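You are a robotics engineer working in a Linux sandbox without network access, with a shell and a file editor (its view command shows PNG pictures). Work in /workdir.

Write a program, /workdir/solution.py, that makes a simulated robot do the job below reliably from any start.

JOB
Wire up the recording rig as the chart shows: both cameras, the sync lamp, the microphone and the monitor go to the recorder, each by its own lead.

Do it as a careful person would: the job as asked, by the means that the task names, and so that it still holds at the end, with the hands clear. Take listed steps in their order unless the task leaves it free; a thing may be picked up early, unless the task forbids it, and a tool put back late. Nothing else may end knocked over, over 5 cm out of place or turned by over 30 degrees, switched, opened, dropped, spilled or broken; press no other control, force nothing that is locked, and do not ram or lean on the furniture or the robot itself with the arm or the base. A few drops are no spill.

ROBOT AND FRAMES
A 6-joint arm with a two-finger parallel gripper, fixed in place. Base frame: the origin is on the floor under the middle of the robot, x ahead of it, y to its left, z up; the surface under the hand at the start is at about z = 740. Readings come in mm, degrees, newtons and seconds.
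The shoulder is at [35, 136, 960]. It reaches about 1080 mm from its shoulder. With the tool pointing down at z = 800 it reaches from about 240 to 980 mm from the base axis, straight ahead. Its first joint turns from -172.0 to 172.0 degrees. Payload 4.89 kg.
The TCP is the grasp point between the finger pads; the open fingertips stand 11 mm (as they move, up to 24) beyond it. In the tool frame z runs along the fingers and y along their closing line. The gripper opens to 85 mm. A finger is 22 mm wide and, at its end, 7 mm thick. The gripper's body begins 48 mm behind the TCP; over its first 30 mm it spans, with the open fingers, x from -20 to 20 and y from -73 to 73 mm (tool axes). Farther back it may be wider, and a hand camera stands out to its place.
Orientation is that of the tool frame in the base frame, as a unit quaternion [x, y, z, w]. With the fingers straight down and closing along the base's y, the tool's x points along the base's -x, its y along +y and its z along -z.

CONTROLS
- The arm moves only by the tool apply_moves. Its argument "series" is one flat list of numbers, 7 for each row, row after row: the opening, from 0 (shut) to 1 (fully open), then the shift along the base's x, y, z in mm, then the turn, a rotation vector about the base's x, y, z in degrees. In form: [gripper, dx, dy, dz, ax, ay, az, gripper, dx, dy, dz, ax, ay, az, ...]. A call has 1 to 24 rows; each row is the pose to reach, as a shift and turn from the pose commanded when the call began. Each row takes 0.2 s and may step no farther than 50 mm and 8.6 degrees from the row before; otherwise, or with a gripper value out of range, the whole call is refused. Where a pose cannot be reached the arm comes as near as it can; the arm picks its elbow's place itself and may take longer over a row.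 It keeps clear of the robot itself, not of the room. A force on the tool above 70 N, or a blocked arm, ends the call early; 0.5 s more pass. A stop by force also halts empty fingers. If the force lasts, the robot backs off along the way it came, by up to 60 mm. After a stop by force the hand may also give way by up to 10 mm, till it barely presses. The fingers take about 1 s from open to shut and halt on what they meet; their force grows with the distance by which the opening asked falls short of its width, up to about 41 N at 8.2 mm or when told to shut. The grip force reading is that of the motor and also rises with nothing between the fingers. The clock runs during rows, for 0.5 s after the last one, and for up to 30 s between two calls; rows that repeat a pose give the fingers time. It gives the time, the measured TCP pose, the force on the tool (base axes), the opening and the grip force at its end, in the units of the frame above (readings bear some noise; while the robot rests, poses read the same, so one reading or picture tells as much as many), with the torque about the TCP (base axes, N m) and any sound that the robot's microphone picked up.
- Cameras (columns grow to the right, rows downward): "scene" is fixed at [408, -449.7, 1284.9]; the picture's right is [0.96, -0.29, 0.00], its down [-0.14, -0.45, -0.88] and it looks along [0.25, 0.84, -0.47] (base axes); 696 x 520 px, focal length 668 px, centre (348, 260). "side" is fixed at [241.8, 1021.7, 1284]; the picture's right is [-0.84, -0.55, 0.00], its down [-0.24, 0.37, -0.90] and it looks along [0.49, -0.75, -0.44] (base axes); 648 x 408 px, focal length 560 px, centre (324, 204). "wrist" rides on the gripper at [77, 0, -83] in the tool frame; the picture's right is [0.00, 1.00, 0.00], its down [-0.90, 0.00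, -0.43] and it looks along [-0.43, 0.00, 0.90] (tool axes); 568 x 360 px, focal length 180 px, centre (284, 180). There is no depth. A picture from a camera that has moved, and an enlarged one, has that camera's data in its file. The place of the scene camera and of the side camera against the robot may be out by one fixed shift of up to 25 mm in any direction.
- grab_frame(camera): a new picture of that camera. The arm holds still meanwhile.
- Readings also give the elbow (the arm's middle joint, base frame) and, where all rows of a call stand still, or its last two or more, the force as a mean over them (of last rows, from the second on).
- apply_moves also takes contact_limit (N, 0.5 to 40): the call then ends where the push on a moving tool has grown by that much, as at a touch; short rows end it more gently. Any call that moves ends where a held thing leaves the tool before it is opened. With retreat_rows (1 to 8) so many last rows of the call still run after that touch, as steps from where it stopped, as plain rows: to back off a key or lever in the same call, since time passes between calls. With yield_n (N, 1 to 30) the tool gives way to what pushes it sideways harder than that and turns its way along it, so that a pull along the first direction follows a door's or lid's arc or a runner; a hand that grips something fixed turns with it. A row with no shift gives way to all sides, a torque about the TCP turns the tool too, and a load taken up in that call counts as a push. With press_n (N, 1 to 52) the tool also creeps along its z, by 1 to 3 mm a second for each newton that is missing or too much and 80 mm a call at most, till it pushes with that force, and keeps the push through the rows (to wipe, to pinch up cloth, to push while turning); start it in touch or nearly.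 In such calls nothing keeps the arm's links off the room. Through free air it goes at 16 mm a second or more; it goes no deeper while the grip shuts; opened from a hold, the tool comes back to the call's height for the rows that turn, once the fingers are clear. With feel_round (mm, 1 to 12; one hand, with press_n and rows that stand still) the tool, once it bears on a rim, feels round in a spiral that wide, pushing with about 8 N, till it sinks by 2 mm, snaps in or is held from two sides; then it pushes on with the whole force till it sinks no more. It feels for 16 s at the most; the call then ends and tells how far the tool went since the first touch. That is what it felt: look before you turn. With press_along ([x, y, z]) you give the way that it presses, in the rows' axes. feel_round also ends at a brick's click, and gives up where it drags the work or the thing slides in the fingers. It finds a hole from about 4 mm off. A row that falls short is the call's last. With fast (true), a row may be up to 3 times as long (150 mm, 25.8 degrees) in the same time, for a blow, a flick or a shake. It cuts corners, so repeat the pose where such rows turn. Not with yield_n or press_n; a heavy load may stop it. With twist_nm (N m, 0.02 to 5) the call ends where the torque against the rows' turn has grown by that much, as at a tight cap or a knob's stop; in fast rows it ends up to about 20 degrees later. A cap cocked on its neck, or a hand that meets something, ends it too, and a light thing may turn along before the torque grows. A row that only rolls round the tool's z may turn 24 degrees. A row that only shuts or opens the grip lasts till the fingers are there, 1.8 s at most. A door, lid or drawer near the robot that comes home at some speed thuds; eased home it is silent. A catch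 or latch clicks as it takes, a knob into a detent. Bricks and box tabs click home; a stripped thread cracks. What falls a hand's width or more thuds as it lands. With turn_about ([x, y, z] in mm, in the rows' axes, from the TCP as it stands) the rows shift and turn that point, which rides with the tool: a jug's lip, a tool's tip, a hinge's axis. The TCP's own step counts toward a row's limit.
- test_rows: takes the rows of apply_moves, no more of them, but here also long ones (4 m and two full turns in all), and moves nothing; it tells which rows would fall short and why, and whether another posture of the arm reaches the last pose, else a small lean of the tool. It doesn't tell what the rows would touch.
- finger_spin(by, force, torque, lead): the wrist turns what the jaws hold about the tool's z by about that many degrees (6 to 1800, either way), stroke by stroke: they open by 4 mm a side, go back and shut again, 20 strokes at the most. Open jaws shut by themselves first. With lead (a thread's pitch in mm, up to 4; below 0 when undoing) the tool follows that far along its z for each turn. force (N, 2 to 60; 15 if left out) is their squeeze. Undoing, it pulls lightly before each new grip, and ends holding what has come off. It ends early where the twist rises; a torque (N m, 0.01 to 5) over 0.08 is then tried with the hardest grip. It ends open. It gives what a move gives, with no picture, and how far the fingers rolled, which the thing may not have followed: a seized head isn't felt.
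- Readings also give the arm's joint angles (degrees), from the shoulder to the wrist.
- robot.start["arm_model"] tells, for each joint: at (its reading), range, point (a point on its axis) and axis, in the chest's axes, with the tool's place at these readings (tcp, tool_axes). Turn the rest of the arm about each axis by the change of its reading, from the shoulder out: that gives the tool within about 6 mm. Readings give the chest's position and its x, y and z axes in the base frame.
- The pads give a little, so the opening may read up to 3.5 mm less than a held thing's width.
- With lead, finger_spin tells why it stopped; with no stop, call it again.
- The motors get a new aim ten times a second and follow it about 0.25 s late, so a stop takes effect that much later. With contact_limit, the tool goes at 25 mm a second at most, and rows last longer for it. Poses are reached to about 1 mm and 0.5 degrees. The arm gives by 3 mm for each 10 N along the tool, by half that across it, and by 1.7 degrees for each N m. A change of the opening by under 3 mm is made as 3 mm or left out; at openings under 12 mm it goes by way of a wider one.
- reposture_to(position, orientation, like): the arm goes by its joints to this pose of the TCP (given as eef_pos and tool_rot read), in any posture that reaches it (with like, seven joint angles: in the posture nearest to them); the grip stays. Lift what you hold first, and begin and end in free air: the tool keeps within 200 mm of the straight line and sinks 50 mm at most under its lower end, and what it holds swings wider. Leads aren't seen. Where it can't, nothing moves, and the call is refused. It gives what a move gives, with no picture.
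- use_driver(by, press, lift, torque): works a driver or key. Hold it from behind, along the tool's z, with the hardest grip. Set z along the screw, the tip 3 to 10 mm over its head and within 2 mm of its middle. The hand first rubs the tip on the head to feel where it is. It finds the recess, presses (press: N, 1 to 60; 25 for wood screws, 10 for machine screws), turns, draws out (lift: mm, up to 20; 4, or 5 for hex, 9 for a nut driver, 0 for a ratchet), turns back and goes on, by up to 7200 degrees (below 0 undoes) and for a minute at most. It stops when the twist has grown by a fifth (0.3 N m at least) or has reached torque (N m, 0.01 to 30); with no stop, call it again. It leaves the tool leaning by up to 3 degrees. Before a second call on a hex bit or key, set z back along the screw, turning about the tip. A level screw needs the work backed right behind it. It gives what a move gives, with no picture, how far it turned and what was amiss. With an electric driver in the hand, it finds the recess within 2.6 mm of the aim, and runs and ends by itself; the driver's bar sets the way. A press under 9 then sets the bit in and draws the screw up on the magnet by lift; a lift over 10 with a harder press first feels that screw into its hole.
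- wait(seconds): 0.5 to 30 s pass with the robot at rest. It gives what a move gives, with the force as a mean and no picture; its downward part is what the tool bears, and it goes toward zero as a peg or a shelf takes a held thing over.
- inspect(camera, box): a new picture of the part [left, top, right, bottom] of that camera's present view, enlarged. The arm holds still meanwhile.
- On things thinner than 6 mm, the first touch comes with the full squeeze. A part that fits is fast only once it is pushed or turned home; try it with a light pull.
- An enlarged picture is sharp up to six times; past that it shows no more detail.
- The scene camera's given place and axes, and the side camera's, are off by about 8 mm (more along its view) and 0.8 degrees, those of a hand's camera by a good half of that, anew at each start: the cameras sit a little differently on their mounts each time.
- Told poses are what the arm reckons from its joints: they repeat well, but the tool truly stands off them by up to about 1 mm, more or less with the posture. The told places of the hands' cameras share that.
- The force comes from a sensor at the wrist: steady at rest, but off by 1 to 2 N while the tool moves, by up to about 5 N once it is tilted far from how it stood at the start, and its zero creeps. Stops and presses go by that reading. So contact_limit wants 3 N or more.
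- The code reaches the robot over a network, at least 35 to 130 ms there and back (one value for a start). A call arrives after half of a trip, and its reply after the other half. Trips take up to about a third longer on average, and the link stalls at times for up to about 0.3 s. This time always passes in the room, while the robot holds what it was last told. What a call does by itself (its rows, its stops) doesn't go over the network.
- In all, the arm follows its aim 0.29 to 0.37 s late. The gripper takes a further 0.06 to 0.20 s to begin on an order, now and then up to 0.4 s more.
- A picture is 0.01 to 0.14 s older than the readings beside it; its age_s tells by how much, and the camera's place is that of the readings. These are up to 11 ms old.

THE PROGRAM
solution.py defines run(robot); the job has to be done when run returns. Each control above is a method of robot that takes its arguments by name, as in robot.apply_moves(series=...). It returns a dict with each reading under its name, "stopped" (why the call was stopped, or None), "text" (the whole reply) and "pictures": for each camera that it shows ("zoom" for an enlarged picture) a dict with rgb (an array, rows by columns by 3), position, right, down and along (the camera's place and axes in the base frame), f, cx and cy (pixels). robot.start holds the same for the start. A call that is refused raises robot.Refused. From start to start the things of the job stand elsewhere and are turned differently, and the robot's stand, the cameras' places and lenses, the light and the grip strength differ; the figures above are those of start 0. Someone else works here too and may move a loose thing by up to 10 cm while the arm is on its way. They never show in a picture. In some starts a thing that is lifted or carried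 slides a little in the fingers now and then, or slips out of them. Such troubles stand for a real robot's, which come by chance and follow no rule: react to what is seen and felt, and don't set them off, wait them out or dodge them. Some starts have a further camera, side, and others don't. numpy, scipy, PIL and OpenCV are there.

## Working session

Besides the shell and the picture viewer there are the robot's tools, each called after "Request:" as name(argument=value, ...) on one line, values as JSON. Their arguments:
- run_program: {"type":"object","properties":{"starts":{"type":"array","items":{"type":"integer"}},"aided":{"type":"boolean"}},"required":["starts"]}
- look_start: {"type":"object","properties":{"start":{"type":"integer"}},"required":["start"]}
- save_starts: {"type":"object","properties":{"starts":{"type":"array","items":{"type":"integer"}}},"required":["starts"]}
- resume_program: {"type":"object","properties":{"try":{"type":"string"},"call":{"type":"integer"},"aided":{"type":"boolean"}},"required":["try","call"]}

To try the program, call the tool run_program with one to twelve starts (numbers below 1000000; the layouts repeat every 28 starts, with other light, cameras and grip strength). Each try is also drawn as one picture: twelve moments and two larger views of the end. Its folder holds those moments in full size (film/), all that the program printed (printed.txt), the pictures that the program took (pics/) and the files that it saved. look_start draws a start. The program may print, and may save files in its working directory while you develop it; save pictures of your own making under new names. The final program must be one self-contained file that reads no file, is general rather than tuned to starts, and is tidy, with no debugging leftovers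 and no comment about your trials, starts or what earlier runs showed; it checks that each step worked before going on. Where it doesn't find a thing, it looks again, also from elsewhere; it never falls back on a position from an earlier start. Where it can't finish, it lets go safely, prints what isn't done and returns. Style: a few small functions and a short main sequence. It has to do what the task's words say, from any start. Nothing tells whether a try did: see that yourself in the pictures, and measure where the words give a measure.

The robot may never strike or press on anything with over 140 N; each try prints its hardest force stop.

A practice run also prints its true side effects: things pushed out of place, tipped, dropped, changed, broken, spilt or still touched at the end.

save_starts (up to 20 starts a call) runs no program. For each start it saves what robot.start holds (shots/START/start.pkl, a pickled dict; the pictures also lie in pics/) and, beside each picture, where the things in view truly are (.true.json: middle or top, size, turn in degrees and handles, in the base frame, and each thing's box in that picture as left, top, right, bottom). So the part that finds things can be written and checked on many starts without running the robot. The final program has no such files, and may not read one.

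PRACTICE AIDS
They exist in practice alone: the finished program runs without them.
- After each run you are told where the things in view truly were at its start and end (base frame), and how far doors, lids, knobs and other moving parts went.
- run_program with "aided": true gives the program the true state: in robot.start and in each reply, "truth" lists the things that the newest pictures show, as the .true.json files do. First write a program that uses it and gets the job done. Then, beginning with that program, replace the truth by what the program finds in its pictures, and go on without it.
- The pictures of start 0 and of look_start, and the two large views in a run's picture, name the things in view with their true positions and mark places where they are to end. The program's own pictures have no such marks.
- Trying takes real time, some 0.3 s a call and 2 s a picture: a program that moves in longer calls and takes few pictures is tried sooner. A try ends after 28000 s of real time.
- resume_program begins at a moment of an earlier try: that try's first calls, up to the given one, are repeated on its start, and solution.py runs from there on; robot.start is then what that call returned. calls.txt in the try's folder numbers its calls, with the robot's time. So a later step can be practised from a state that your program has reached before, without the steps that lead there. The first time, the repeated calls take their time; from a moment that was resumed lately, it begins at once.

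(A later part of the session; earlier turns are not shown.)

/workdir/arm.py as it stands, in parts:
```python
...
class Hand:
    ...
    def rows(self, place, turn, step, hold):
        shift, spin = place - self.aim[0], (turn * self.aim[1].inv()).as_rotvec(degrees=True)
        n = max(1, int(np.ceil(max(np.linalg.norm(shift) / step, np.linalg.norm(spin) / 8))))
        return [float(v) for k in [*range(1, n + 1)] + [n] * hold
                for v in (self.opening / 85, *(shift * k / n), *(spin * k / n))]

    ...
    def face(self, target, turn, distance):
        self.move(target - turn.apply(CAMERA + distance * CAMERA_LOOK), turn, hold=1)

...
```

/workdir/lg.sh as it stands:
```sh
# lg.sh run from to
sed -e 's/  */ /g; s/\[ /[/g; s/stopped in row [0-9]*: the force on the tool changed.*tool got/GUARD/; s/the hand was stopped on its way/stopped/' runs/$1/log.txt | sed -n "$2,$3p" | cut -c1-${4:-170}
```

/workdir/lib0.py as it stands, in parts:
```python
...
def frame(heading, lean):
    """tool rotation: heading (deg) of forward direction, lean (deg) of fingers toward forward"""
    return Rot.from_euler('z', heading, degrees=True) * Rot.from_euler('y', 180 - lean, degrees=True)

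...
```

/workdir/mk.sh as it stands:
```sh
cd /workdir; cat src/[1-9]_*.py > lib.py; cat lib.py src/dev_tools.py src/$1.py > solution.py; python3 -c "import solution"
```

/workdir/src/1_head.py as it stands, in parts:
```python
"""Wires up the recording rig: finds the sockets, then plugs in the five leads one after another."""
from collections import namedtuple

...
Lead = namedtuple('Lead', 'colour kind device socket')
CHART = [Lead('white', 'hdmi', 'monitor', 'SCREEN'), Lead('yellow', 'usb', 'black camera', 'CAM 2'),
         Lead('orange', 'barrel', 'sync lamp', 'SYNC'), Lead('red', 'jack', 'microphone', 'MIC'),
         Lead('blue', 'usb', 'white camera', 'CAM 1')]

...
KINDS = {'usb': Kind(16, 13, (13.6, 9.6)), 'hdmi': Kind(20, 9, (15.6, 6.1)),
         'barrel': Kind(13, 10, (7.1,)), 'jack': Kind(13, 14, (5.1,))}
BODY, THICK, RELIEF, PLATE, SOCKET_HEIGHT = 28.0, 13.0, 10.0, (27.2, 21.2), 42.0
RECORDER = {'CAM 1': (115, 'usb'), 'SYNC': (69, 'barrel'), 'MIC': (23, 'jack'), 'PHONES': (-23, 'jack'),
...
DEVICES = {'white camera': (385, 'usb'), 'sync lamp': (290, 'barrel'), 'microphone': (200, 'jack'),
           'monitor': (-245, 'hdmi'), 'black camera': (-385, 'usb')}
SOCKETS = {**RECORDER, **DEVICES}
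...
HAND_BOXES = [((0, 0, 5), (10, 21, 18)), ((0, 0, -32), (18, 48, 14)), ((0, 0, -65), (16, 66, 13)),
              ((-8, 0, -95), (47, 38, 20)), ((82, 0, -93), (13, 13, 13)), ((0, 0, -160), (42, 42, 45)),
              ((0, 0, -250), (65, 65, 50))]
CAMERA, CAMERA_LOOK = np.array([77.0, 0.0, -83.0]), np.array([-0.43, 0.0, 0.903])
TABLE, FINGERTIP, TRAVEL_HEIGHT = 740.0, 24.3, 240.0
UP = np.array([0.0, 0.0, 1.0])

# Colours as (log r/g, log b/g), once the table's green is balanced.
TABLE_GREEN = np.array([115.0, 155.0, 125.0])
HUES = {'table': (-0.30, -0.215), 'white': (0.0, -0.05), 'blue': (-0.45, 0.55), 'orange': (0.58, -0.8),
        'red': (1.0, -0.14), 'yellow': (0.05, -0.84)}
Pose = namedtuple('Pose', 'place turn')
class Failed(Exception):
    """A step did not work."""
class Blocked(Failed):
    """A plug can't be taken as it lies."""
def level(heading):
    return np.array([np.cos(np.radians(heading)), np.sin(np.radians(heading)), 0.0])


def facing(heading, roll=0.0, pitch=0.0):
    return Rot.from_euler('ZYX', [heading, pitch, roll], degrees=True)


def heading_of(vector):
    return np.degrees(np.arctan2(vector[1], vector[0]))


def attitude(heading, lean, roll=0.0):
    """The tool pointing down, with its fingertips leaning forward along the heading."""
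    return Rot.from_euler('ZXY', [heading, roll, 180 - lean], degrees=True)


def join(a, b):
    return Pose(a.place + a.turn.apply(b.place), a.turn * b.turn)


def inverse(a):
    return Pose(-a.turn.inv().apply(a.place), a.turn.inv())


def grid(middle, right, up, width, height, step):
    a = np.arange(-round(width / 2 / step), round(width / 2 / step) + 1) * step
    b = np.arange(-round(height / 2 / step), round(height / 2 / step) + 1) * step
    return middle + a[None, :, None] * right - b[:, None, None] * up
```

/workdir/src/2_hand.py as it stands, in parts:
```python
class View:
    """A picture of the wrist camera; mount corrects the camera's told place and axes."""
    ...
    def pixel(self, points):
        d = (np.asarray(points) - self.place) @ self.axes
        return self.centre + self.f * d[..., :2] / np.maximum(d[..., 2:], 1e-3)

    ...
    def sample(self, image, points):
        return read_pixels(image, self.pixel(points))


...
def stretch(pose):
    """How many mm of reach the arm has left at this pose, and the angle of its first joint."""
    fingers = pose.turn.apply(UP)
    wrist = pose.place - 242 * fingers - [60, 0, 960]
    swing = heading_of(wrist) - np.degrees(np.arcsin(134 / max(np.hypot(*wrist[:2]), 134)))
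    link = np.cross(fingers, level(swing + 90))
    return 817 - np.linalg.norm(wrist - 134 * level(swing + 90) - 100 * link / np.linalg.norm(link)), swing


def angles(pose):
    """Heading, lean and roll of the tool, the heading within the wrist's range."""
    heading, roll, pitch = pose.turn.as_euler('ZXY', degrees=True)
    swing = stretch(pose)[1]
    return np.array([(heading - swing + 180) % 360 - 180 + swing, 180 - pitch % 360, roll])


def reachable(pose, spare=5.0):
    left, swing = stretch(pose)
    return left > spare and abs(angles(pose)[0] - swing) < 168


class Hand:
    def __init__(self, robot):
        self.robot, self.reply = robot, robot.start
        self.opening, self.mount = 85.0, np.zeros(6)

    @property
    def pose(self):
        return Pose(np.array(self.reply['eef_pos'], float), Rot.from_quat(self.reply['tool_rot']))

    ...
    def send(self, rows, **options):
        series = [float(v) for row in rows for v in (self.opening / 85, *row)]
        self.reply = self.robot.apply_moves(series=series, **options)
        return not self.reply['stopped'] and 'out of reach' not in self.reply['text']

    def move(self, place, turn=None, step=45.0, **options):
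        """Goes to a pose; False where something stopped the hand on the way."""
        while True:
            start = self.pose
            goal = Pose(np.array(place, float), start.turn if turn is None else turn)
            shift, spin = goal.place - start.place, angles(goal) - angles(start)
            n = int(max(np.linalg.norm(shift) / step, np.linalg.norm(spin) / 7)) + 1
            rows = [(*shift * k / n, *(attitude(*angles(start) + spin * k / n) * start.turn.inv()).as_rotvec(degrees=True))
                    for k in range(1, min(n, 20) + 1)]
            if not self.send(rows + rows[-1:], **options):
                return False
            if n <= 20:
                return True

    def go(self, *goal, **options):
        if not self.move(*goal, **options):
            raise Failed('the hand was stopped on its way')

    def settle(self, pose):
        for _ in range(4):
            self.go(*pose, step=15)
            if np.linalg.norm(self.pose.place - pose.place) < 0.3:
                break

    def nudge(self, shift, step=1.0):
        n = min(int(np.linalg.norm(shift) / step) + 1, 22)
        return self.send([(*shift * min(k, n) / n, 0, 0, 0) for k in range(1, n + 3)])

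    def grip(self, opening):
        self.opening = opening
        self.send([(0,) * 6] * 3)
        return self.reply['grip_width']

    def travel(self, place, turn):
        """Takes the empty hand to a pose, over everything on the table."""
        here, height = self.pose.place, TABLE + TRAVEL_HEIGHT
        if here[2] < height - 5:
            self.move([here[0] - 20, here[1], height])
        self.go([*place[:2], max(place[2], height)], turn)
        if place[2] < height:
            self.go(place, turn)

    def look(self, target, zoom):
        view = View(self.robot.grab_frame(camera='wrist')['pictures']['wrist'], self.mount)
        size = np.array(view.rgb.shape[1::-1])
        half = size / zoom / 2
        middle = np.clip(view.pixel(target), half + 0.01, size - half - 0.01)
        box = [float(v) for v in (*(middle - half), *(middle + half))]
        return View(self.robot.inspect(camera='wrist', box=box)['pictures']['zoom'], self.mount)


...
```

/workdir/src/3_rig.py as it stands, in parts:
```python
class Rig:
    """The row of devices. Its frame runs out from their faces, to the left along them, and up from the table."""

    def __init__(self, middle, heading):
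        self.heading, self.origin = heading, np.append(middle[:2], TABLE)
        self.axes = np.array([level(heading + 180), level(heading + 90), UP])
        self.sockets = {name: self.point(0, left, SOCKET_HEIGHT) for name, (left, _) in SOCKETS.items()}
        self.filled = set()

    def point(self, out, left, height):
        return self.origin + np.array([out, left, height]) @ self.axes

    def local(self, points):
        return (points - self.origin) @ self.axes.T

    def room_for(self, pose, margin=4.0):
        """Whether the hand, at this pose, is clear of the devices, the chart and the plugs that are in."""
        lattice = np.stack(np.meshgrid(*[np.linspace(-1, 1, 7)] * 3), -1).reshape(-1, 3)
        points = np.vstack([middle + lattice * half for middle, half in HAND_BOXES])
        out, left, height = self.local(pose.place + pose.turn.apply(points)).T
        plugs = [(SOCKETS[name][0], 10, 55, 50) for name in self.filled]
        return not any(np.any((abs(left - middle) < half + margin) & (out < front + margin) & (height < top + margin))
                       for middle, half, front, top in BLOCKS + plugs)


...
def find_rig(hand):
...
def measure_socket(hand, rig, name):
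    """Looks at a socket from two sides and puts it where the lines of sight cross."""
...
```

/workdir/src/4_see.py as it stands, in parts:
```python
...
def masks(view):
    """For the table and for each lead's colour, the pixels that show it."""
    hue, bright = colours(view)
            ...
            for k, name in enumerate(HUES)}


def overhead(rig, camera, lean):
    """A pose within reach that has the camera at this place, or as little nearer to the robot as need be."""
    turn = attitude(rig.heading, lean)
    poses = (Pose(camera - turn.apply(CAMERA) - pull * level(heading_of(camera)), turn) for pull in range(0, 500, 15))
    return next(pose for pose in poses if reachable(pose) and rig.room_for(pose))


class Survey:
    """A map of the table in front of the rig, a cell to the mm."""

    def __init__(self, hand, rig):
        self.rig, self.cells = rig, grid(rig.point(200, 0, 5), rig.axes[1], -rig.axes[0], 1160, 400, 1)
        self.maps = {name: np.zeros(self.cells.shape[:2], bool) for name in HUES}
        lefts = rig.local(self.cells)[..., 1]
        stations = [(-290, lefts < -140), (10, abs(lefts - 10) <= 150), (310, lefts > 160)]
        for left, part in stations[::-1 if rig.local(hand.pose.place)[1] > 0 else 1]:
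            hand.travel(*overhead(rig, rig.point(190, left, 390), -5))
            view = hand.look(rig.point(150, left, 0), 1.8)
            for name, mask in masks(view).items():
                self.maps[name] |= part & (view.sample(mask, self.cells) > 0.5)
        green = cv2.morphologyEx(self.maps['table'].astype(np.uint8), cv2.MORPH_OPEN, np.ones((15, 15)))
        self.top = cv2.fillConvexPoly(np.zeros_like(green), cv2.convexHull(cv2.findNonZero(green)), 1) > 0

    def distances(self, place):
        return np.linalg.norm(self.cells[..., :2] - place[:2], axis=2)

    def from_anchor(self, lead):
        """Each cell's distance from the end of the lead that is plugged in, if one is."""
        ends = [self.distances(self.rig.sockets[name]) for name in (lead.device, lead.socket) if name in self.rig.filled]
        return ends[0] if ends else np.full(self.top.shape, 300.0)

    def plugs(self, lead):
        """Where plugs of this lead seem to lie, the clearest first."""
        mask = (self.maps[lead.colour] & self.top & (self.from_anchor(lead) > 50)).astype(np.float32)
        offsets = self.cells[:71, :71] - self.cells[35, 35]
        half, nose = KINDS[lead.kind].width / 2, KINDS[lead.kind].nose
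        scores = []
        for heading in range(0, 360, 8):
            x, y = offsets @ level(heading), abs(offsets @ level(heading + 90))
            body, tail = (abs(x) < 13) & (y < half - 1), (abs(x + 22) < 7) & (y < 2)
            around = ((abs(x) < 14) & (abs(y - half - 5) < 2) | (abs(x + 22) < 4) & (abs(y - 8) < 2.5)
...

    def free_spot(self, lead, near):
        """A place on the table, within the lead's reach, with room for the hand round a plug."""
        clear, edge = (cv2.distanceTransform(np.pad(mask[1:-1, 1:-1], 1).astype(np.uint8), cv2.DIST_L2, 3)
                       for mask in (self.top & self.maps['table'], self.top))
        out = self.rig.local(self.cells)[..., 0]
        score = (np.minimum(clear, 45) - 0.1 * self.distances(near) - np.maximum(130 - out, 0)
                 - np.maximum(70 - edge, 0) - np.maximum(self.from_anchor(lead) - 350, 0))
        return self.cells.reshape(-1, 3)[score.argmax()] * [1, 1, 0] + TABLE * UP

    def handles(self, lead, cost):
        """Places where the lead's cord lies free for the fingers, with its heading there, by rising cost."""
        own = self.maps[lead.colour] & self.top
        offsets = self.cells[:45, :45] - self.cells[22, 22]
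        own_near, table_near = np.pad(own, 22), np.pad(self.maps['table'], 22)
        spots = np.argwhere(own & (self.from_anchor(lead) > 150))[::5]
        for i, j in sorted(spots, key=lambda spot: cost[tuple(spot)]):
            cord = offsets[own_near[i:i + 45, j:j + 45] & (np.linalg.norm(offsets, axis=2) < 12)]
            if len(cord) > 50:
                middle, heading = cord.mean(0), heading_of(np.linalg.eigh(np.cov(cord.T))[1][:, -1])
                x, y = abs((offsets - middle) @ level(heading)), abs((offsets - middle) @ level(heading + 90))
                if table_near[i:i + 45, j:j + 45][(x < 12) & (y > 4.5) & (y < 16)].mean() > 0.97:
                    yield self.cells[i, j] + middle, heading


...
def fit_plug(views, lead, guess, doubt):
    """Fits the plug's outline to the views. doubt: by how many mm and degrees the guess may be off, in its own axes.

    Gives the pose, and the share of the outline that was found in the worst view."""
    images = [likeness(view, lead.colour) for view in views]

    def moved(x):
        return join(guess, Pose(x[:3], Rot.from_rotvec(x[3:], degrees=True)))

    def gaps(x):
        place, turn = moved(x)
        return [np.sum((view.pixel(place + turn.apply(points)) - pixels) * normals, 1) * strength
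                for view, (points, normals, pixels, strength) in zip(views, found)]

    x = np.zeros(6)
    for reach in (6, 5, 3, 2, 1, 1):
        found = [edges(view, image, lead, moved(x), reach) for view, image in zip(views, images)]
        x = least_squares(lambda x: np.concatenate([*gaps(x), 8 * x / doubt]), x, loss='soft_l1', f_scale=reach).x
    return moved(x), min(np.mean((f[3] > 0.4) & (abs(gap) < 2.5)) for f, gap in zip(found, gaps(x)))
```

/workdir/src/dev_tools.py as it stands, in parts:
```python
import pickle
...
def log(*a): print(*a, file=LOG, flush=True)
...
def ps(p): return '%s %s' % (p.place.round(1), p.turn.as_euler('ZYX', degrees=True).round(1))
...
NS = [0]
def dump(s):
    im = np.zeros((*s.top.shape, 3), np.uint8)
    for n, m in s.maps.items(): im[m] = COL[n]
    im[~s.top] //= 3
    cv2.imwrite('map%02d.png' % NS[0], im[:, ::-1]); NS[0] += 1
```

```bash
cd /workdir && cp -r src src_v2 && python3 - <<'E'
import re
def sub(f,a,b,n=1):
    s=open(f).read(); assert s.count(a)>=1,(f,a); open(f,'w').write(s.replace(a,b) if n==0 else s.replace(a,b,n))
f='src/1_head.py'
sub(f,'''CHART = [Lead('white', 'hdmi', 'monitor', 'SCREEN'), Lead('yellow', 'usb', 'black camera', 'CAM 2'),
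         Lead('orange', 'barrel', 'sync lamp', 'SYNC'), Lead('red', 'jack', 'microphone', 'MIC'),
         Lead('blue', 'usb', 'white camera', 'CAM 1')]''','''CHART = [Lead('blue', 'usb', 'white camera', 'CAM 1'), Lead('orange', 'barrel', 'sync lamp', 'SYNC'),
         Lead('red', 'jack', 'microphone', 'MIC'), Lead('white', 'hdmi', 'monitor', 'SCREEN'),
         Lead('yellow', 'usb', 'black camera', 'CAM 2')]''')
sub(f,'''BODY, THICK, RELIEF, PLATE, SOCKET_HEIGHT = 28.0, 13.0, 10.0, (27.2, 21.2), 42.0''','''BODY, THICK, RELIEF, LEAD_LENGTH, PLATE, SOCKET_HEIGHT = 28.0, 13.0, 10.0, 590.0, (27.2, 21.2), 42.0''')
sub(f,'''UP = np.array([0.0, 0.0, 1.0])
''','''UP = np.array([0.0, 0.0, 1.0])
# Lanes to the right of the row, where leads wait while they are in the way.
LANES = (-555, -465, -510)
''')
f='src/2_hand.py'
sub(f,'''    return 817 - np.linalg.norm(wrist - 134 * level(swing + 90) - 100 * link / np.linalg.norm(link)), swing''',
'''    return 817 - np.linalg.norm(wrist - 134 * level(swing + 90) - 100 * link / np.linalg.norm(link)), swing''')
sub(f,'''        self.opening, self.mount = 85.0, np.zeros(6)
''','''        self.opening, self.mount = 85.0, np.zeros(6)
        self.first_pose, self.first_view = self.pose, View(robot.start['pictures']['wrist'], self.mount)
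''')
sub(f,'''        view = View(self.robot.grab_frame(camera='wrist')['pictures']['wrist'], self.mount)
        size = np.array(view.rgb.shape[1::-1])
        half = size / zoom / 2
        middle = np.clip(view.pixel(target), half + 0.01, size - half - 0.01)
''','''        """An enlarged picture of the target."""
        back = join(self.first_pose, inverse(self.pose))
        size = np.array(self.first_view.rgb.shape[1::-1])
        half = size / zoom / 2
        middle = np.clip(self.first_view.pixel(back.place + back.turn.apply(target)), half + 0.01, size - half - 0.01)
''')
sub(f,'self.send(rows + rows[-1:], **options)','self.send(rows + 2 * rows[-1:], **options)')
sub(f,'''        here, height = self.pose.place, TABLE + TRAVEL_HEIGHT
        if here[2] < height - 5:
            self.move([here[0] - 20, here[1], height])
        self.go([*place[:2], max(place[2], height)], turn)
        if place[2] < height:
            self.go(place, turn)
''','''        here, height = self.pose, TABLE + TRAVEL_HEIGHT
        if here.place[2] < height - 30:
            self.move(*within_reach(np.append(here.place[:2], height), here.turn))
        if place[2] < height - 30:
            self.go(*within_reach(np.append(place[:2], height), turn))
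        self.go(place, turn)
''')
sub(f,'''class Hand:''','''def within_reach(place, turn):
    """This pose, drawn towards the robot by as much as need be."""
    poses = [Pose(place - pull * level(heading_of(place)), turn) for pull in range(0, 400, 10)]
    return next((pose for pose in poses if stretch(pose)[0] > 10), poses[-1])


class Hand:''')
f='src/3_rig.py'
sub(f,'''    def room_for(self, pose, margin=4.0):
        """Whether the hand, at this pose, is clear of the devices, the chart and the plugs that are in."""
        lattice = np.stack(np.meshgrid(*[np.linspace(-1, 1, 7)] * 3), -1).reshape(-1, 3)
        points = np.vstack([middle + lattice * half for middle, half in HAND_BOXES])
        out, left, height = self.local(pose.place + pose.turn.apply(points)).T
''','''    def open_ends(self, lead):
        return [name for name in (lead.device, lead.socket) if name not in self.filled]

    def room_for(self, pose, margin=4.0):
        """Whether the hand, at this pose, is clear of the devices, the chart and the plugs that are in."""
        out, left, height = self.local(hand_points(pose)).T
''')
sub(f,'''class Rig:''','''def hand_points(pose):
    lattice = np.stack(np.meshgrid(*[np.linspace(-1, 1, 7)] * 3), -1).reshape(-1, 3)
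    return pose.place + pose.turn.apply(np.vstack([middle + lattice * half for middle, half in HAND_BOXES]))


class Rig:''')
f='src/4_see.py'
s=open(f).read()
a=s.index('def overhead('); b=s.index('    def distances(')
s=s[:a]+'''def overhead(rig, camera, lean):
    """A pose within reach that has the camera at this place, or as near it as may be."""
    turn = attitude(rig.heading, lean)
    return within_reach(camera - turn.apply(CAMERA), turn)


class Survey:
    """A map of the table in front of the rig, a cell to the mm."""

    def __init__(self, hand, rig):
        self.rig, self.cells = rig, grid(rig.point(200, 0, 5), rig.axes[1], -rig.axes[0], 1240, 400, 1)
        self.maps = {name: np.zeros(self.cells.shape[:2], bool) for name in HUES}
        self.outs, self.lefts, _ = rig.local(self.cells).transpose(2, 0, 1)
        stations = [(-370, self.lefts < -190), (-20, abs(self.lefts + 20) <= 170), (310, self.lefts > 150)]
        hand.opening = 85
        for left, part in stations[::-1 if rig.local(hand.pose.place)[1] > 0 else 1]:
            hand.travel(*overhead(rig, rig.point(190, left, 400), -5))
            view = hand.look(rig.point(160, left, 0), 1.8)
            for name, mask in masks(view).items():
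                self.maps[name] |= part & (view.sample(mask, self.cells) > 0.5)
        green = cv2.morphologyEx(self.maps['table'].astype(np.uint8), cv2.MORPH_OPEN, np.ones((15, 15)))
        self.top = cv2.fillConvexPoly(np.zeros_like(green), cv2.convexHull(cv2.findNonZero(green)), 1) > 0

    def shape(self, lead):
        mask = (self.maps[lead.colour] & self.top & (self.outs > 5)).astype(np.uint8)
        return cv2.morphologyEx(mask, cv2.MORPH_OPEN, np.ones((2, 2)))

    def hidden(self, lower, upper):
        """How many square mm of one lead fill gaps in another."""
        lines = (cv2.line(np.zeros((21, 21), np.uint8), (10 - x, 10 - y), (10 + x, 10 + y), 1)
                 for x, y, _ in (np.round(10 * level(heading)).astype(int).tolist() for heading in range(0, 180, 15)))
        own = self.shape(lower)
        return int(np.sum(np.max([cv2.morphologyEx(own, cv2.MORPH_CLOSE, line) for line in lines], 0) & self.shape(upper)))

    def covers(self, upper, lower):
        return self.hidden(lower, upper) > 1.3 * self.hidden(upper, lower) + 5

    def in_way(self, other, lead):
        """Whether the other lead lies where this one's loop will come to lie."""
        right, left = sorted(SOCKETS[name][0] for name in (lead.device, lead.socket))
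        return self.shape(other)[(right - 25 < self.lefts) & (self.lefts < left + 25)].sum() > 200

'''+s[b:]
a=s.index('    def free_spot('); b=s.index('    def handles(')
s=s[:a]+'''    def free_spot(self, lead, near):
        """A place on the table, within the lead's reach, with room for the fingers round a plug."""
        others = self.top & ~self.maps['table'] & ~self.maps[lead.colour]
        others = cv2.morphologyEx(others.astype(np.uint8), cv2.MORPH_OPEN, np.ones((3, 3)))
        clear, edge = (cv2.distanceTransform(np.pad(mask[1:-1, 1:-1], 1).astype(np.uint8), cv2.DIST_L2, 3)
                       for mask in (others == 0, self.top))
        score = (np.minimum(clear, 50) - 0.1 * self.distances(near) - np.maximum(130 - self.outs, 0)
                 - np.maximum(130 - edge, 0) - np.maximum(self.from_anchor(lead) - 350, 0))
        return self.cells.reshape(-1, 3)[score.argmax()] * [1, 1, 0] + TABLE * UP

'''+s[b:]
s=s.replace('''        return join(guess, Pose(x[:3], Rot.from_rotvec(x[3:], degrees=True)))''','''        x = x * doubt
        return join(guess, Pose(x[:3], Rot.from_rotvec(x[3:], degrees=True)))''').replace('8 * x / doubt]','8 * x]')
open(f,'w').write(s)
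E
cat > src/5_do.py <<'E'
def along(pose, distance):
    return pose.place + pose.turn.apply([distance, 0, 0])


def flat(pose):
    return Pose(pose.place, facing(heading_of(pose.turn.apply(level(0)))))


def grasp_of(lean, back=6.0):
    """The tool in the frame of a plug: the fingers this far behind its shoulder, their tips just above its underside."""
    s, c = np.sin(np.radians(lean)), np.cos(np.radians(lean))
    return Pose(np.array([-8 * c - 21.3 * s - back, 0, 21.3 * c + 8 * s + 4 - THICK / 2]), attitude(0, lean))


def seated(rig, name, skew=0.0):
    """The pose of a plug that is home in this socket, yawed and rolled by skew about the middle of its nose."""
    turn = facing(rig.heading + skew, skew)
    return Pose(rig.sockets[name] + 8 * level(rig.heading) - turn.apply([8, 0, 0]), turn)


def least_skew(rig, name, grasp):
    """By how many degrees a plug has to be held askew for the arm to reach this socket; None if it can't."""
    return next((skew for skew in range(9) if reachable(join(seated(rig, name, skew), grasp), 5 - skew)), None)


def choose_grasp(rig, plug, names):
    """The grasp and the socket for a plug: with room for the hand here, and the straightest way in there."""
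    grasps = [grasp_of(lean) for lean in (30, 35, 26, 40, 44, 48)]
    grasps = [g for g in grasps if reachable(join(flat(plug), g)) and rig.room_for(join(flat(plug), g))]
    for name in names:
        options = [g for g in grasps if least_skew(rig, name, g) is not None]
        if options:
            return max(options, key=lambda g: min(stretch(join(seated(rig, name), g))[0], 20)), name
    return None, None


def fit_lying(views, lead, guess, doubt):
    """Fits a plug that lies on the table, flat or on its side."""
    lift, width = 2 * len(views) - 2, KINDS[lead.kind].width
    ways = [(0, THICK, [doubt, doubt, lift, 0, lift, 2 * doubt]), (90, width, [doubt, lift, doubt, 0, 2 * doubt, lift])]
    fits = [fit_plug(views, lead, Pose(np.append(guess.place[:2], TABLE + high / 2), flat(guess).turn * facing(0, roll)), free)
            for roll, high, free in ways[:1 + (width > THICK)]]
    return max(fits, key=lambda fit: fit[1])


def look_at_plug(hand, rig, lead, guess):
    """Measures a plug from above. Gives the view and the plug's pose, which is None where no plug lies."""
    middle = along(guess, -BODY / 2)
    hand.travel(*overhead(rig, middle + 310 * UP + 85 * rig.axes[0], 0))
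    view = hand.look(middle, 6)
    plug, share = fit_lying([view], lead, guess, 20)
    log('  look', round(share, 2), rs(rig, plug))
    return view, plug if share > 0.42 else None


def pick_up(hand, rig, lead, above, plug, grasp):
    """Closes the fingers on a plug that lies on the table. Gives its pose in the tool's frame."""
    width = KINDS[lead.kind].width
    hand.opening = width + 9
    tool = join(flat(plug), grasp)
    hand.travel(tool.place + 35 * UP, tool.turn)
    plug, share = fit_lying([above, hand.look(along(plug, -BODY / 2), 5)], lead, plug, 10)
    log('  refit', round(share, 2), rs(rig, plug))
    if share < 0.4:
        raise Failed('the plug is no longer where it was')
    tool = join(flat(plug), grasp)
    hand.settle(Pose(tool.place + 18 * UP, tool.turn))
    hand.move(*tool, contact_limit=5)
    short = hand.pose.place[2] - tool.place[2]
    if short > 3.5:
        raise Blocked('something lies under the fingers')
    gripped = hand.grip(0)
    log('  grip', round(short, 1), gripped, hand.reply['grasp_force'])
    if width > THICK and abs(gripped - THICK) < 1:
        turn_over(hand, rig, flat(plug), grasp)
        raise Failed('the plug lay on its side')
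    if abs(gripped - width) > 1.2:
        raise Blocked('the fingers did not close on the plug alone')
    return Pose(join(inverse(hand.pose), plug).place * [1, 0, 1], grasp.turn.inv())


def turn_over(hand, rig, plug, grasp):
    """Rolls a plug that was gripped lying on its side, and lets it down on its broad face."""
    tools = [join(Pose(plug.place, plug.turn * facing(0, roll)), grasp) for roll in (60, -60)]
    tools = [Pose(tool.place + (TABLE + 3 - hand_points(tool)[:, 2].min()) * UP, tool.turn) for tool in tools]
    tools = [tool for tool in tools if reachable(tool) and rig.room_for(tool)]
    if not tools:
        raise Blocked('there is no room to turn the plug over')
    tool = max(tools, key=lambda tool: tool.turn.apply(UP) @ -rig.axes[0])
    hand.go(hand.pose.place + 35 * UP, contact_limit=6)
    hand.go(tool.place + 15 * UP, tool.turn)
    hand.move(*tool, contact_limit=4)
    hand.grip(30)
    hand.go(tool.place - 45 * tool.turn.apply(UP) + 15 * UP)


def drape(hand, rig, spot, drop, **guard):
    """Lifts the held lead until its end, so far down, hangs free, then lays that end on the spot, nose to the rig."""
    out, left, _ = rig.local(spot)
    here, lean = hand.pose.place, angles(hand.pose)[1]
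    usual, raised = attitude(rig.heading, lean), attitude(rig.heading, lean + 45 * drop / LEAD_LENGTH)
    hand.go(here + 15 * UP, contact_limit=6)
    hand.go(*within_reach(here + 150 * UP + 20 * rig.axes[0], hand.pose.turn), **guard)
    for place in [(70, rig.local(here)[1], drop + 60), (70, left, drop + 60), (out - 70, left, drop + 60)]:
        hand.go(*within_reach(rig.point(*place), raised), **guard)
    peek(hand, rig, 'hang')
    hand.go(*within_reach(rig.point(out - 70, left, drop - 10), raised), step=20, **guard)
    hand.go(*within_reach(rig.point(out + 90, left, 0.65 * drop), usual), step=30, **guard)
    log('  draped at', rig.local(spot))


def lay_down(hand, spot):
    """Lets go of whatever the fingers hold, on the table at this spot if its cord reaches that far."""
    here = hand.pose.place
    if hand.opening == 0 and hand.reply['grip_width'] > 1 and here[2] > TABLE + 40:
        hand.move([*spot[:2], TABLE + 90], **({} if here[2] > TABLE + 200 else {'contact_limit': 5}))
        hand.move(hand.pose.place - (hand_points(hand.pose)[:, 2].min() - TABLE - 3) * UP, contact_limit=4)
    hand.grip(min(hand.reply['grip_width'] + 10, 85))
    hand.move(hand.pose.place + 50 * UP)


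def see_held(hand, lead, held):
    """Measures how the plug sits in the fingers now."""
    guess = join(hand.pose, held)
    plug, share = fit_plug([hand.look(along(guess, -BODY / 2), 4.5)], lead, guess, [1.5, 1, 1.5, 1, 6, 1])
    log('  held', round(share, 2), ps(join(inverse(guess), plug)), hand.reply['grip_width'])
    if share < 0.3 or abs(hand.reply['grip_width'] - KINDS[lead.kind].width) > 1.5:
        raise Failed('the plug is not in the fingers')
    return join(inverse(hand.pose), plug)


def push(hand, ahead, home, nose, limit):
    """Pushes on in short steps, giving way to the sides, until the plug snaps in, bears on the plate or sticks.

    Then eases off, and tells whether it snapped in, and how far from home it stands."""
    hand.nudge(0 * ahead)
    zero, aside = hand.force, np.zeros(3)
    trace = []  # dev
    for _ in range(30):
        moved = hand.nudge(1.5 * ahead + np.clip(aside / 8, -0.6, 0.6))
        gap, force = (home - hand.pose.place) @ ahead, (zero - hand.force) @ ahead
        snapped, aside = 'snap' in hand.reply['text'], hand.force - zero + force * ahead
        if force > 2: trace.append('%.1f:%.0f(%.0f)%s' % (gap, force, np.linalg.norm(aside), 'S' * snapped))  # dev
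        if snapped or not moved or gap < -5 or force > (limit if gap < (nose + 3) / 2 else 11):
            break
    log('  push', ' '.join(trace), '' if moved else 'SHORT')
    hand.nudge(-force / 2.8 * ahead + np.clip(aside / 8, -1, 1))
    return snapped, gap


def feel(hand, ahead, home):
    """Feels round for the hole with the plug's nose. Tells the same as push."""
    zero = hand.force
    hand.send([(0,) * 6] * 3, press_n=17, press_along=ahead.tolist(), feel_round=4)
    snapped, gap = 'snap' in hand.reply['text'], (home - hand.pose.place) @ ahead
    log('  feel', snapped, round(gap, 1), hand.force - zero, hand.reply['text'][:400].replace('\n', ' | '))
    hand.nudge((hand.force - zero) @ ahead / 2.8 * ahead)
    return snapped, gap


def let_go(hand, rig, lead):
    hand.grip(KINDS[lead.kind].width + 10)
    hand.go(hand.pose.place + 25 * UP + 15 * rig.axes[0])


def push_home(hand, rig, lead, name, gap):
    """Presses a plug that stands off right in, with the fingers behind its body. Tells whether it snapped in."""
    place, turn = grasp_of(40, BODY + 2)
    tools = [join(Pose(rig.sockets[name], facing(rig.heading, roll)), Pose(place - 5 * UP, turn)) for roll in range(0, 40, 4)]
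    home = next((tool for tool in tools if reachable(tool, 15)), tools[-1])
    start = home.place + (gap + 2) * rig.axes[0]
    hand.opening = 20
    hand.go(start + 30 * UP, home.turn)
    hand.go(start, home.turn, contact_limit=5)
    hand.grip(0)
    snapped, _ = push(hand, -rig.axes[0], home.place - 4 * rig.axes[0], 99, 30)
    let_go(hand, rig, lead)
    return snapped


def plug_in(hand, rig, lead, held, name):
    """Brings the held plug to its socket and pushes it home."""
    ahead, nose = -rig.axes[0], KINDS[lead.kind].nose
    skew = least_skew(rig, name, inverse(held))
    if skew is None:
        raise Failed(f'{name} is out of reach')
    tool = join(seated(rig, name, skew), inverse(held))
    guard = {} if hand.pose.place[2] > TABLE + 200 else {'contact_limit': 6}
    hand.go(*within_reach(tool.place - 110 * ahead + 60 * UP, tool.turn), **guard)
    hand.go(*within_reach(tool.place - 45 * ahead + 30 * UP, tool.turn), contact_limit=6)
    for _ in range(3):
        hand.go(tool.place - (nose + 20) * ahead, tool.turn, contact_limit=8)
        held = see_held(hand, lead, held)
        tool = join(seated(rig, name, skew), inverse(held))
        hand.settle(Pose(tool.place - (nose + 3) * ahead + dev_offset(name), tool.turn))
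        snapped, gap = push(hand, ahead, tool.place, nose, 15 if skew > 3 else 23)
        if not snapped and gap > (nose + 3) / 2:
            snapped, gap = feel(hand, ahead, tool.place)
        if snapped or gap < (nose + 3) / 2:
            let_go(hand, rig, lead)
            rig.filled.add(name)
            if not snapped and not push_home(hand, rig, lead, name, max(gap, 0) + 3):
                check(hand, rig, lead, name)
            return
        hand.nudge(-10 * ahead, 3)
    raise Failed(f'the plug does not enter {name}')


def see_gap(hand, rig, lead, name):
    """By how many mm the plug in this socket stands off from home; None where there is none."""
    home = seated(rig, name)
    for out, aside in [(90, 0), (170, -60), (60, 60)]:
        hand.travel(*overhead(rig, home.place + [out, aside, 290] @ rig.axes, 0))
        view = hand.look(along(home, -BODY / 2), 5.5)
        fits = [fit_plug([view], lead, Pose(along(home, -gap), home.turn), [20, 1.5, 0, 0, 0, 3]) for gap in (0, 7)]
        plug, share = max(fits, key=lambda fit: fit[1])
        off = join(inverse(home), plug).place
        log('  seen', name, round(share, 2), off)
        if share > 0.4 and abs(off[1]) < 4:
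            return -off[0]
    return None


def check(hand, rig, lead, name):
    """Checks by sight that the plug is home, and presses it in if it stands off. Tells whether it is home."""
    gap = see_gap(hand, rig, lead, name)
    if gap is not None and gap > 2.5:
        hand.travel(*within_reach(rig.sockets[name] + 70 * rig.axes[0] + 70 * UP, attitude(rig.heading, 40)))
        gap = 0 if push_home(hand, rig, lead, name, gap) else see_gap(hand, rig, lead, name)
    (rig.filled.discard if gap is None else rig.filled.add)(name)
    return gap is not None and gap <= 2.5


def take_plug(hand, rig, survey, lead, names, tried):
    """Grips a loose plug of the lead. Gives its pose in the tool's frame and its socket, or None."""
    for guess in survey.plugs(lead):
        if any(np.linalg.norm(guess.place - place) < 10 for place in tried):
            continue
        above, plug = look_at_plug(hand, rig, lead, guess)
        grasp, name = choose_grasp(rig, plug, names) if plug else (None, None)
        if grasp:
            try:
                return pick_up(hand, rig, lead, above, plug, grasp), name
            except Blocked:
                tried.append(guess.place)
                raise
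    return None, None


def take_cord(hand, rig, survey, lead):
    """Grips the lead's cord where it lies free, as near behind a loose plug as may be."""
    behind = [survey.distances(along(plug, -90)) for plug in survey.plugs(lead)[:len(rig.open_ends(lead))]]
    for spot, heading in survey.handles(lead, np.min(behind, 0) if behind else -survey.from_anchor(lead)):
        tools = [Pose(np.append(spot[:2], TABLE + FINGERTIP), attitude(h, 0)) for h in (heading, heading + 180)]
        tools = [tool for tool in tools if reachable(tool) and rig.room_for(tool)]
        if tools:
            break
    else:
        raise Failed(f'the {lead.colour} lead is not to be got at')
    tool = min(tools, key=lambda tool: abs(angles(tool)[0]))
    log('  cord at', rig.local(spot), round(heading))
    hand.opening = 16
    hand.travel(tool.place + 20 * UP, tool.turn)
    hand.move(tool.place - 2 * UP, tool.turn, contact_limit=4)
    hand.nudge(0.5 * UP)
    if not 1 < hand.grip(0) < 9:
        raise Failed('the cord is not in the fingers')


def choose(rig, survey, leads, parked):
    """The lead to take next, and whether it has to be parked rather than wired.

    Only a lead with none on top of it is lifted, and none is wired over one that is still loose."""
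    for lead in leads:
        if len(rig.open_ends(lead)) == 1:
            return lead, False
    lying = [lead for lead in leads if lead not in parked]
    free = [lead for lead in lying if not any(survey.covers(other, lead) for other in lying if other != lead)] or lying
    log('  free', [lead.colour for lead in free], {a.colour[0] + '/' + b.colour[0]: survey.hidden(b, a) for a in lying for b in lying if a != b and survey.hidden(b, a)})
    for lead in free[::-1] + [lead for lead in parked if lead in leads][-1:]:
        if not any(survey.in_way(other, lead) for other in lying if other != lead):
            return lead, False
    return min(free, key=lambda lead: ('red', 'blue', 'orange', 'white', 'yellow').index(lead.colour)), True


def advance(hand, rig, survey, lead, park, parked, tried):
    """Plugs in one end of the lead, or parks it, or lays it out so that a plug can be taken."""
    names = rig.open_ends(lead)
    held, name = take_plug(hand, rig, survey, lead, [lead.socket] if park else names, tried)
    if not held:
        take_cord(hand, rig, survey, lead)
    if lead in parked:
        parked.remove(lead)
    if len(names) == 1 and held:
        hand.go(hand.pose.place + 40 * UP + 10 * rig.axes[0], contact_limit=6)
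        plug_in(hand, rig, lead, held, name)
    elif len(names) == 1:
        spot = survey.free_spot(lead, rig.sockets[names[0]] + 150 * rig.axes[0])
        drape(hand, rig, spot, 130, contact_limit=6)
        lay_down(hand, spot + 80 * rig.axes[0])
    elif held and not park:
        first, second = sorted(names, key=lambda end: end != name)
        towards = np.sign(SOCKETS[second][0] - SOCKETS[first][0])
        drape(hand, rig, survey.free_spot(lead, rig.point(140, SOCKETS[first][0] + 250 * towards, 0)), LEAD_LENGTH)
        plug_in(hand, rig, lead, held, name)
    else:
        drape(hand, rig, rig.point(-90, np.mean(LANES), 0), LEAD_LENGTH)
        lay_down(hand, rig.point(130, LANES[len(parked) % len(LANES)], 0))
        parked.append(lead)


def wire(hand, rig):
    """Works on until every lead is in at both ends, or has been tried often enough."""
    parked, tried, turns = [], [], Counter()
    while leads := [lead for lead in CHART if rig.open_ends(lead) and turns[lead] < TURNS]:
        survey = Survey(hand, rig)
        lead, park = choose(rig, survey, leads, parked)
        turns[lead] += 1
        log(lead.colour, 'PARK' * park, rig.open_ends(lead), 't', hand.reply['t'], dump(survey))
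        try:
            advance(hand, rig, survey, lead, park, parked, tried)
        except Failed as trouble:
            log('  FAILED', trouble, hand.reply['stopped'], rig.local(hand.pose.place))
            lay_down(hand, survey.free_spot(lead, hand.pose.place))


def run(robot):
    robot = Timed(robot)  # dev
    hand = Hand(robot)
    rig = find_rig(hand)
    for name in sorted(DEVICES, key=DEVICES.get):
        rig.sockets[name] = measure_socket(hand, rig, name)
    wire(hand, rig)
    ends = sorted(((lead, name) for lead in CHART for name in (lead.device, lead.socket)), key=lambda end: SOCKETS[end[1]])
    loose = [name for lead, name in ends if not check(hand, rig, lead, name)]
    hand.travel(rig.point(300, -100, 330), attitude(0, 10))
    print('not done:', loose)
    robot.report()  # dev
E
sed -i 's/^from collections import namedtuple/from collections import Counter, namedtuple/' src/1_head.py
cat >> src/dev_tools.py <<'E'
import time
TURNS = 6
def rs(rig, p): return '%s %s' % (rig.local(p.place).round(1), p.turn.as_euler('ZYX', degrees=True).round(0))
def dev_offset(name): return OFFSETS.get(name, np.zeros(3))
OFFSETS = {}
def peek(hand, rig, what):
    if 'truth' not in hand.robot.start: return
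    r = hand.robot.grab_frame(camera='scene')
    log('  peek', what, 'tcp', rig.local(hand.pose.place), [(t['name'], (rig.local(np.array(t['centre'])) - rig.local(hand.pose.place)).round(), t['tilt'], t['yaw']) for t in r['truth'] if 'plug' in t['name'] and t['centre'][2] > 790])
class Timed:
    def __init__(s, robot): s.r, s.T, s.t0, s.c0 = robot, {}, time.time(), time.process_time()
    def __getattr__(s, k):
        v = getattr(s.r, k)
        if k in ('start', 'Refused'): return v
        def f(**a):
            t = time.time(); r = v(**a); e = s.T.setdefault(k, [0, 0]); e[0] += 1; e[1] += time.time() - t
            return r
        return f
    def report(s): log('TIME real', round(time.time() - s.t0), 'cpu', round(time.process_time() - s.c0), {k: (n, round(t)) for k, (n, t) in s.T.items()})
E
sed -i "s/; NS\[0\] += 1/; NS[0] += 1; return 'map%02d' % (NS[0] - 1)/" src/dev_tools.py
cat > src/exp4.py <<'E'
OFFSETS = {'SYNC': np.array([0, 2.5, 1.5]), 'CAM 2': np.array([0, -2.5, -1.5])}
E
sh mk.sh exp4
```

```text
(no output)
```

Request:
run_program(starts=[1], aided=true)

```text
start 1: the program crashed; ended at 816 s after 482 calls; force stops 0; side effects: none; picture: runs/015_start1/film.png
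truly, at the start (base frame, mm): blue lead middle [536.0, 24.0, 743.0]; blue plug middle [562.0, 170.0, 746.0], turned -18.0 degrees; blue plug middle [600.0, 158.0, 746.0], turned -18.0 degrees; orange lead middle [392.0, 516.0, 743.0]; orange plug middle [377.0, 370.0, 746.0], turned -178.0 degrees; orange plug middle [417.0, 372.0, 746.0], turned -178.0 degrees; red lead middle [531.0, 202.0, 743.0]; red plug middle [514.0, 339.0, 746.0], turned 18.0 degrees; red plug middle [552.0, 351.0, 746.0], turned 18.0 degrees; white lead middle [488.0, 629.0, 743.0]; white plug middle [459.0, 486.0, 746.0], turned 172.0 degrees; white plug middle [499.0, 483.0, 746.0], turned 175.0 degrees; yellow lead middle [565.0, 628.0, 743.0]; yellow plug middle [563.0, 482.0, 746.0], turned -178.0 degrees; yellow plug middle [603.0, 483.0, 746.0], turned -170.0 degrees
truly, at the end (base frame, mm): blue lead middle [514.0, -200.0, 747.0]; blue plug middle [509.0, -111.0, 750.0], turned 179.0 degrees; blue plug middle [698.0, -184.0, 746.0], turned 95.0 degrees; orange lead middle [510.0, 504.0, 773.0]; orange plug middle [635.0, 389.0, 783.0], turned -95.0 degrees; orange plug middle [635.0, 610.0, 782.0], turned 90.0 degrees; red lead middle [536.0, -116.0, 743.0]; red plug middle [539.0, -251.0, 747.0], turned -148.0 degrees; red plug middle [697.0, -152.0, 747.0], turned -83.0 degrees; white lead middle [497.0, 160.0, 757.0]; white plug middle [634.0, 75.0, 782.0], turned -90.0 degrees; white plug middle [634.0, 251.0, 782.0], turned -89.0 degrees; yellow lead middle [508.0, 68.0, 760.0]; yellow plug middle [637.0, -65.0, 782.0], turned -90.0 degrees; yellow plug middle [637.0, 205.0, 782.0], turned -89.0 degrees; white star plate middle [545.0, -535.0, 744.0], turned -85.0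 degrees
Traceback (most recent call last):
  File "solution.py", line 860, in run
    wire(hand, rig)
    ~~~~^^^^^^^^^^^
  File "solution.py", line 843, in wire
    survey = Survey(hand, rig)
  File "solution.py", line 374, in __init__
    hand.travel(*overhead(rig, rig.point(190, left, 400), -5))
    ~~~~~~~~~~~^^^^^^^^^^^^^^^^^^^^^^^^^^^^^^^^^^^^^^^^^^^^^^^
  File "solution.py", line 202, in travel
    self.go(place, turn)
    ~~~~~~~^^^^^^^^^^^^^
  File "solution.py", line 178, in go
    raise Failed('the hand was stopped on its way')
<run_path>.Failed: the hand was stopped on its way
```

```bash
cd /workdir; sh lg.sh 015_start1 1 200 260
```

```text
 free ['orange', 'red', 'yellow'] {'b/w': 2, 'o/w': 830, 'r/w': 798, 'w/b': 11, 'w/o': 31, 'w/r': 185, 'w/y': 10, 'y/w': 5}
red PARK ['microphone', 'MIC'] t 47.7 map00
 look 0.82 [139.2 29.6 6.5] [108. 0. 0.]
 refit 0.7 [139.3 29.7 6.6] [108. -1. -0.]
 grip -0.0 12.9 27.6
 peek hang tcp [-160. -509.4 649.8] [('red plug', array([-23., -0., -7.]), 135, -89.0), ('red plug', array([41., -38., -536.]), 15, 87.0)]
 draped at [-90. -510. 0.]
 free ['blue', 'orange', 'yellow'] {'b/w': 6, 'o/w': 387, 'w/b': 9, 'w/o': 32, 'w/y': 12, 'y/w': 10}
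blue PARK ['white camera', 'CAM 1'] t 104.3 map01
 look 0.84 [83.5 -138. 6.5] [72. 0. 0.]
 refit 0.67 [83.4 -137.9 6.4] [72. -0. -0.]
 grip -0.2 16.0 27.6
 peek hang tcp [-159.7 -509.3 649.6] [('blue plug', array([-22., 1., -7.]), 138, -90.0), ('blue plug', array([98., 53., -524.]), 11, 88.0)]
 draped at [-90. -510. 0.]
 free ['orange', 'yellow'] {'o/w': 369, 'w/o': 26, 'w/y': 12, 'y/w': 10}
orange PARK ['sync lamp', 'SYNC'] t 158.8 map02
 look 0.82 [232.2 37.5 6.5] [-88. 0. 0.]
 refit 0.7 [231.8 37.1 6.5] [-88. -2. 0.]
 grip -0.1 12.9 27.8
 peek hang tcp [-160.7 -509.1 649.2] [('orange plug', array([9., -69., -527.]), 10, 91.0), ('orange plug', array([-20., 0., -8.]), 135, -92.0)]
 draped at [-90. -510. 0.]
 free ['white', 'yellow'] {'w/y': 5}
white ['monitor', 'SCREEN'] t 214.1 map03
 look 0.82 [192.5 151.8 6.5] [-98. 0. 0.]
 refit 0.77 [192.6 151.7 6.7] [-98. 0. -0.]
 grip 0.0 20.1 28.3
 peek hang tcp [69.1 5.1 649.6] [('white plug', array([-21., -0., -9.]), 137, -90.0), ('white plug', array([27., -76., -530.]), 12, 90.0)]
 draped at [140. 5. 0.]
 held 0.65 [0.2 -0.4 0.6] [-0.9 -2.7 -0. ] 20.1
 push 8.5:2(1) 7.5:4(0) 7.1:7(1) 5.8:9(1) 5.1:12(2) 4.8:14(2) 1.6:9(1)S 
white ['SCREEN'] t 290.7 map04
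 look 0.82 [100.5 43.5 6.5] [45. 0. 0.]
 refit 0.74 [100.7 43.5 6.7] [45. 0. -0.]
 grip 0.6 20.1 28.4
 held 0.64 [0.1 -0.2 0. ] [-0.7 -0.6 -0. ] 20.1
 push 7.7:2(0) 6.7:4(0) 6.3:7(0) 4.9:8(1) 4.5:10(2) 3.9:13(1) 1.0:9(0)S 
 free ['yellow'] {}
yellow ['black camera', 'CAM 2'] t 353.1 map05
 look 0.82 [85.8 149.2 6.5] [-88. 0. 0.]
 refit 0.66 [85.9 149.2 6.5] [-88. -0. 0.]
 grip -0.2 16.0 27.5
 peek hang tcp [67.3 -149.1 650.1] [('yellow plug', array([-22., 0., -6.]), 137, -90.0), ('yellow plug', array([38., 56., -531.]), 7, 86.0)]
 draped at [138. -149. 0.]
 held 0.59 [-1.3 -0.2 1.4] [-0. -3.8 -0. ] 16.0
 push 12.2:3(2) 11.2:3(3) 10.2:4(1) 9.7:6(2) 7.1:5(2) 6.6:7(2) 6.2:10(2) 5.4:12(3) 4.5:15(1) 0.9:8(1)S 
yellow ['CAM 2'] t 433.9 map06
 look 0.81 [96.6 -169.5 6.5] [20. 0. 0.]
 refit 0.68 [96.8 -169.3 6.5] [20. 0. -0.]
 grip 0.0 16.0 27.5
 held 0.57 [-0.6 0.2 0.3] [-0.3 -0.2 0. ] 16.0
 push 13.5:2(1) 13.4:6(1) 13.4:9(2) 13.4:13(2) 
 feel True -0.2 [-5.4 -0.1 1.9] t: 487.0 | eef_pos: [627.3, 204.7, 802.8] | tool_rot: [-0.008, 0.97, 0.0, 0.242] | force: [-2.3, -0.8, 0.0] | mean force: [-8.48, -0.71, 1.55] | torque: [0.15, -0.05, 0.0] | grip_width: 16.0 | grasp_force: 28.0 | joint angles: [
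 free [] {}
orange ['sync lamp', 'SYNC'] t 501.3 map07
 look 0.81 [86.1 -517.7 6.5] [40. 0. 0.]
 refit 0.69 [86.7 -517.8 7.4] [39. 3. -0.]
 grip 0.3 12.9 27.9
 peek hang tcp [69.8 39.8 650.1] [('orange plug', array([-30., 112., -508.]), 17, -163.0), ('orange plug', array([-20., 0., -8.]), 130, 33.0)]
 draped at [140. 40. 0.]
 held 0.57 [0. 0.3 -0.6] [-0. 4.4 0. ] 12.9
 push 8.8:2(2) 7.9:3(1) 7.0:5(1) 6.1:7(1) 5.4:8(2) 4.7:11(3) 4.0:14(1) 0.6:9(1)S 
orange ['SYNC'] t 581.4 map08
 look 0.81 [14.7 -34. 6.5] [-51. 0. 0.]
 cord at [70.4 33.8 5. ] 130
 peek hang tcp [92.7 54.9 189.8] [('orange plug', array([-60., -1., -59.]), 35, -102.0)]
 draped at [163. 55. 0.]
orange ['SYNC'] t 639.8 map09
 look 0.84 [183.5 14.5 6.5] [-36. 0. 0.]
 refit 0.7 [183.4 14.5 6.5] [-37. -1. 0.]
 grip 0.0 12.9 28.1
 held 0.55 [0.2 0.5 0.3] [0.1 -0.9 0. ] 12.9
 push 8.1:3(4) 6.9:5(3) 6.1:5(1) 4.7:8(2) 4.3:10(2) 3.7:12(2) 1.4:13(2) -0.7:8(1)S 
 free [] {}
blue ['white camera', 'CAM 1'] t 708.1 map10
 look 0.83 [93.3 -455.4 6.5] [71. 0. 0.]
 refit 0.38 [93.4 -455.7 9.7] [69. -0. 0.]
 FAILED the plug is no longer where it was None [101.1 -477.3 61.4]
 free [] {}
blue ['white camera', 'CAM 1'] t 730.5 map11
 look 0.84 [93.4 -455.4 6.5] [71. 0. 0.]
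 refit 0.36 [93.6 -455.7 9.9] [69. -0. 0.]
 FAILED the plug is no longer where it was None [101.1 -477.2 61.6]
 free [] {}
blue ['white camera', 'CAM 1'] t 755.7 map12
 look 0.83 [93.4 -455.3 6.5] [71. 0. 0.]
 refit 0.36 [93.5 -455.6 9.7] [69. -0. 0.]
 FAILED the plug is no longer where it was None [101.4 -477.3 61.2]
 free [] {}
blue ['white camera', 'CAM 1'] t 781.7 map13
 look 0.83 [93.5 -455.4 6.5] [71. 0. 0.]
 refit 0.41 [93.6 -455.7 9.8] [69. -0. 0.]
 grip 0.1 13.3 28.1
 FAILED stopped None [116.9 -471.6 57.2]
```

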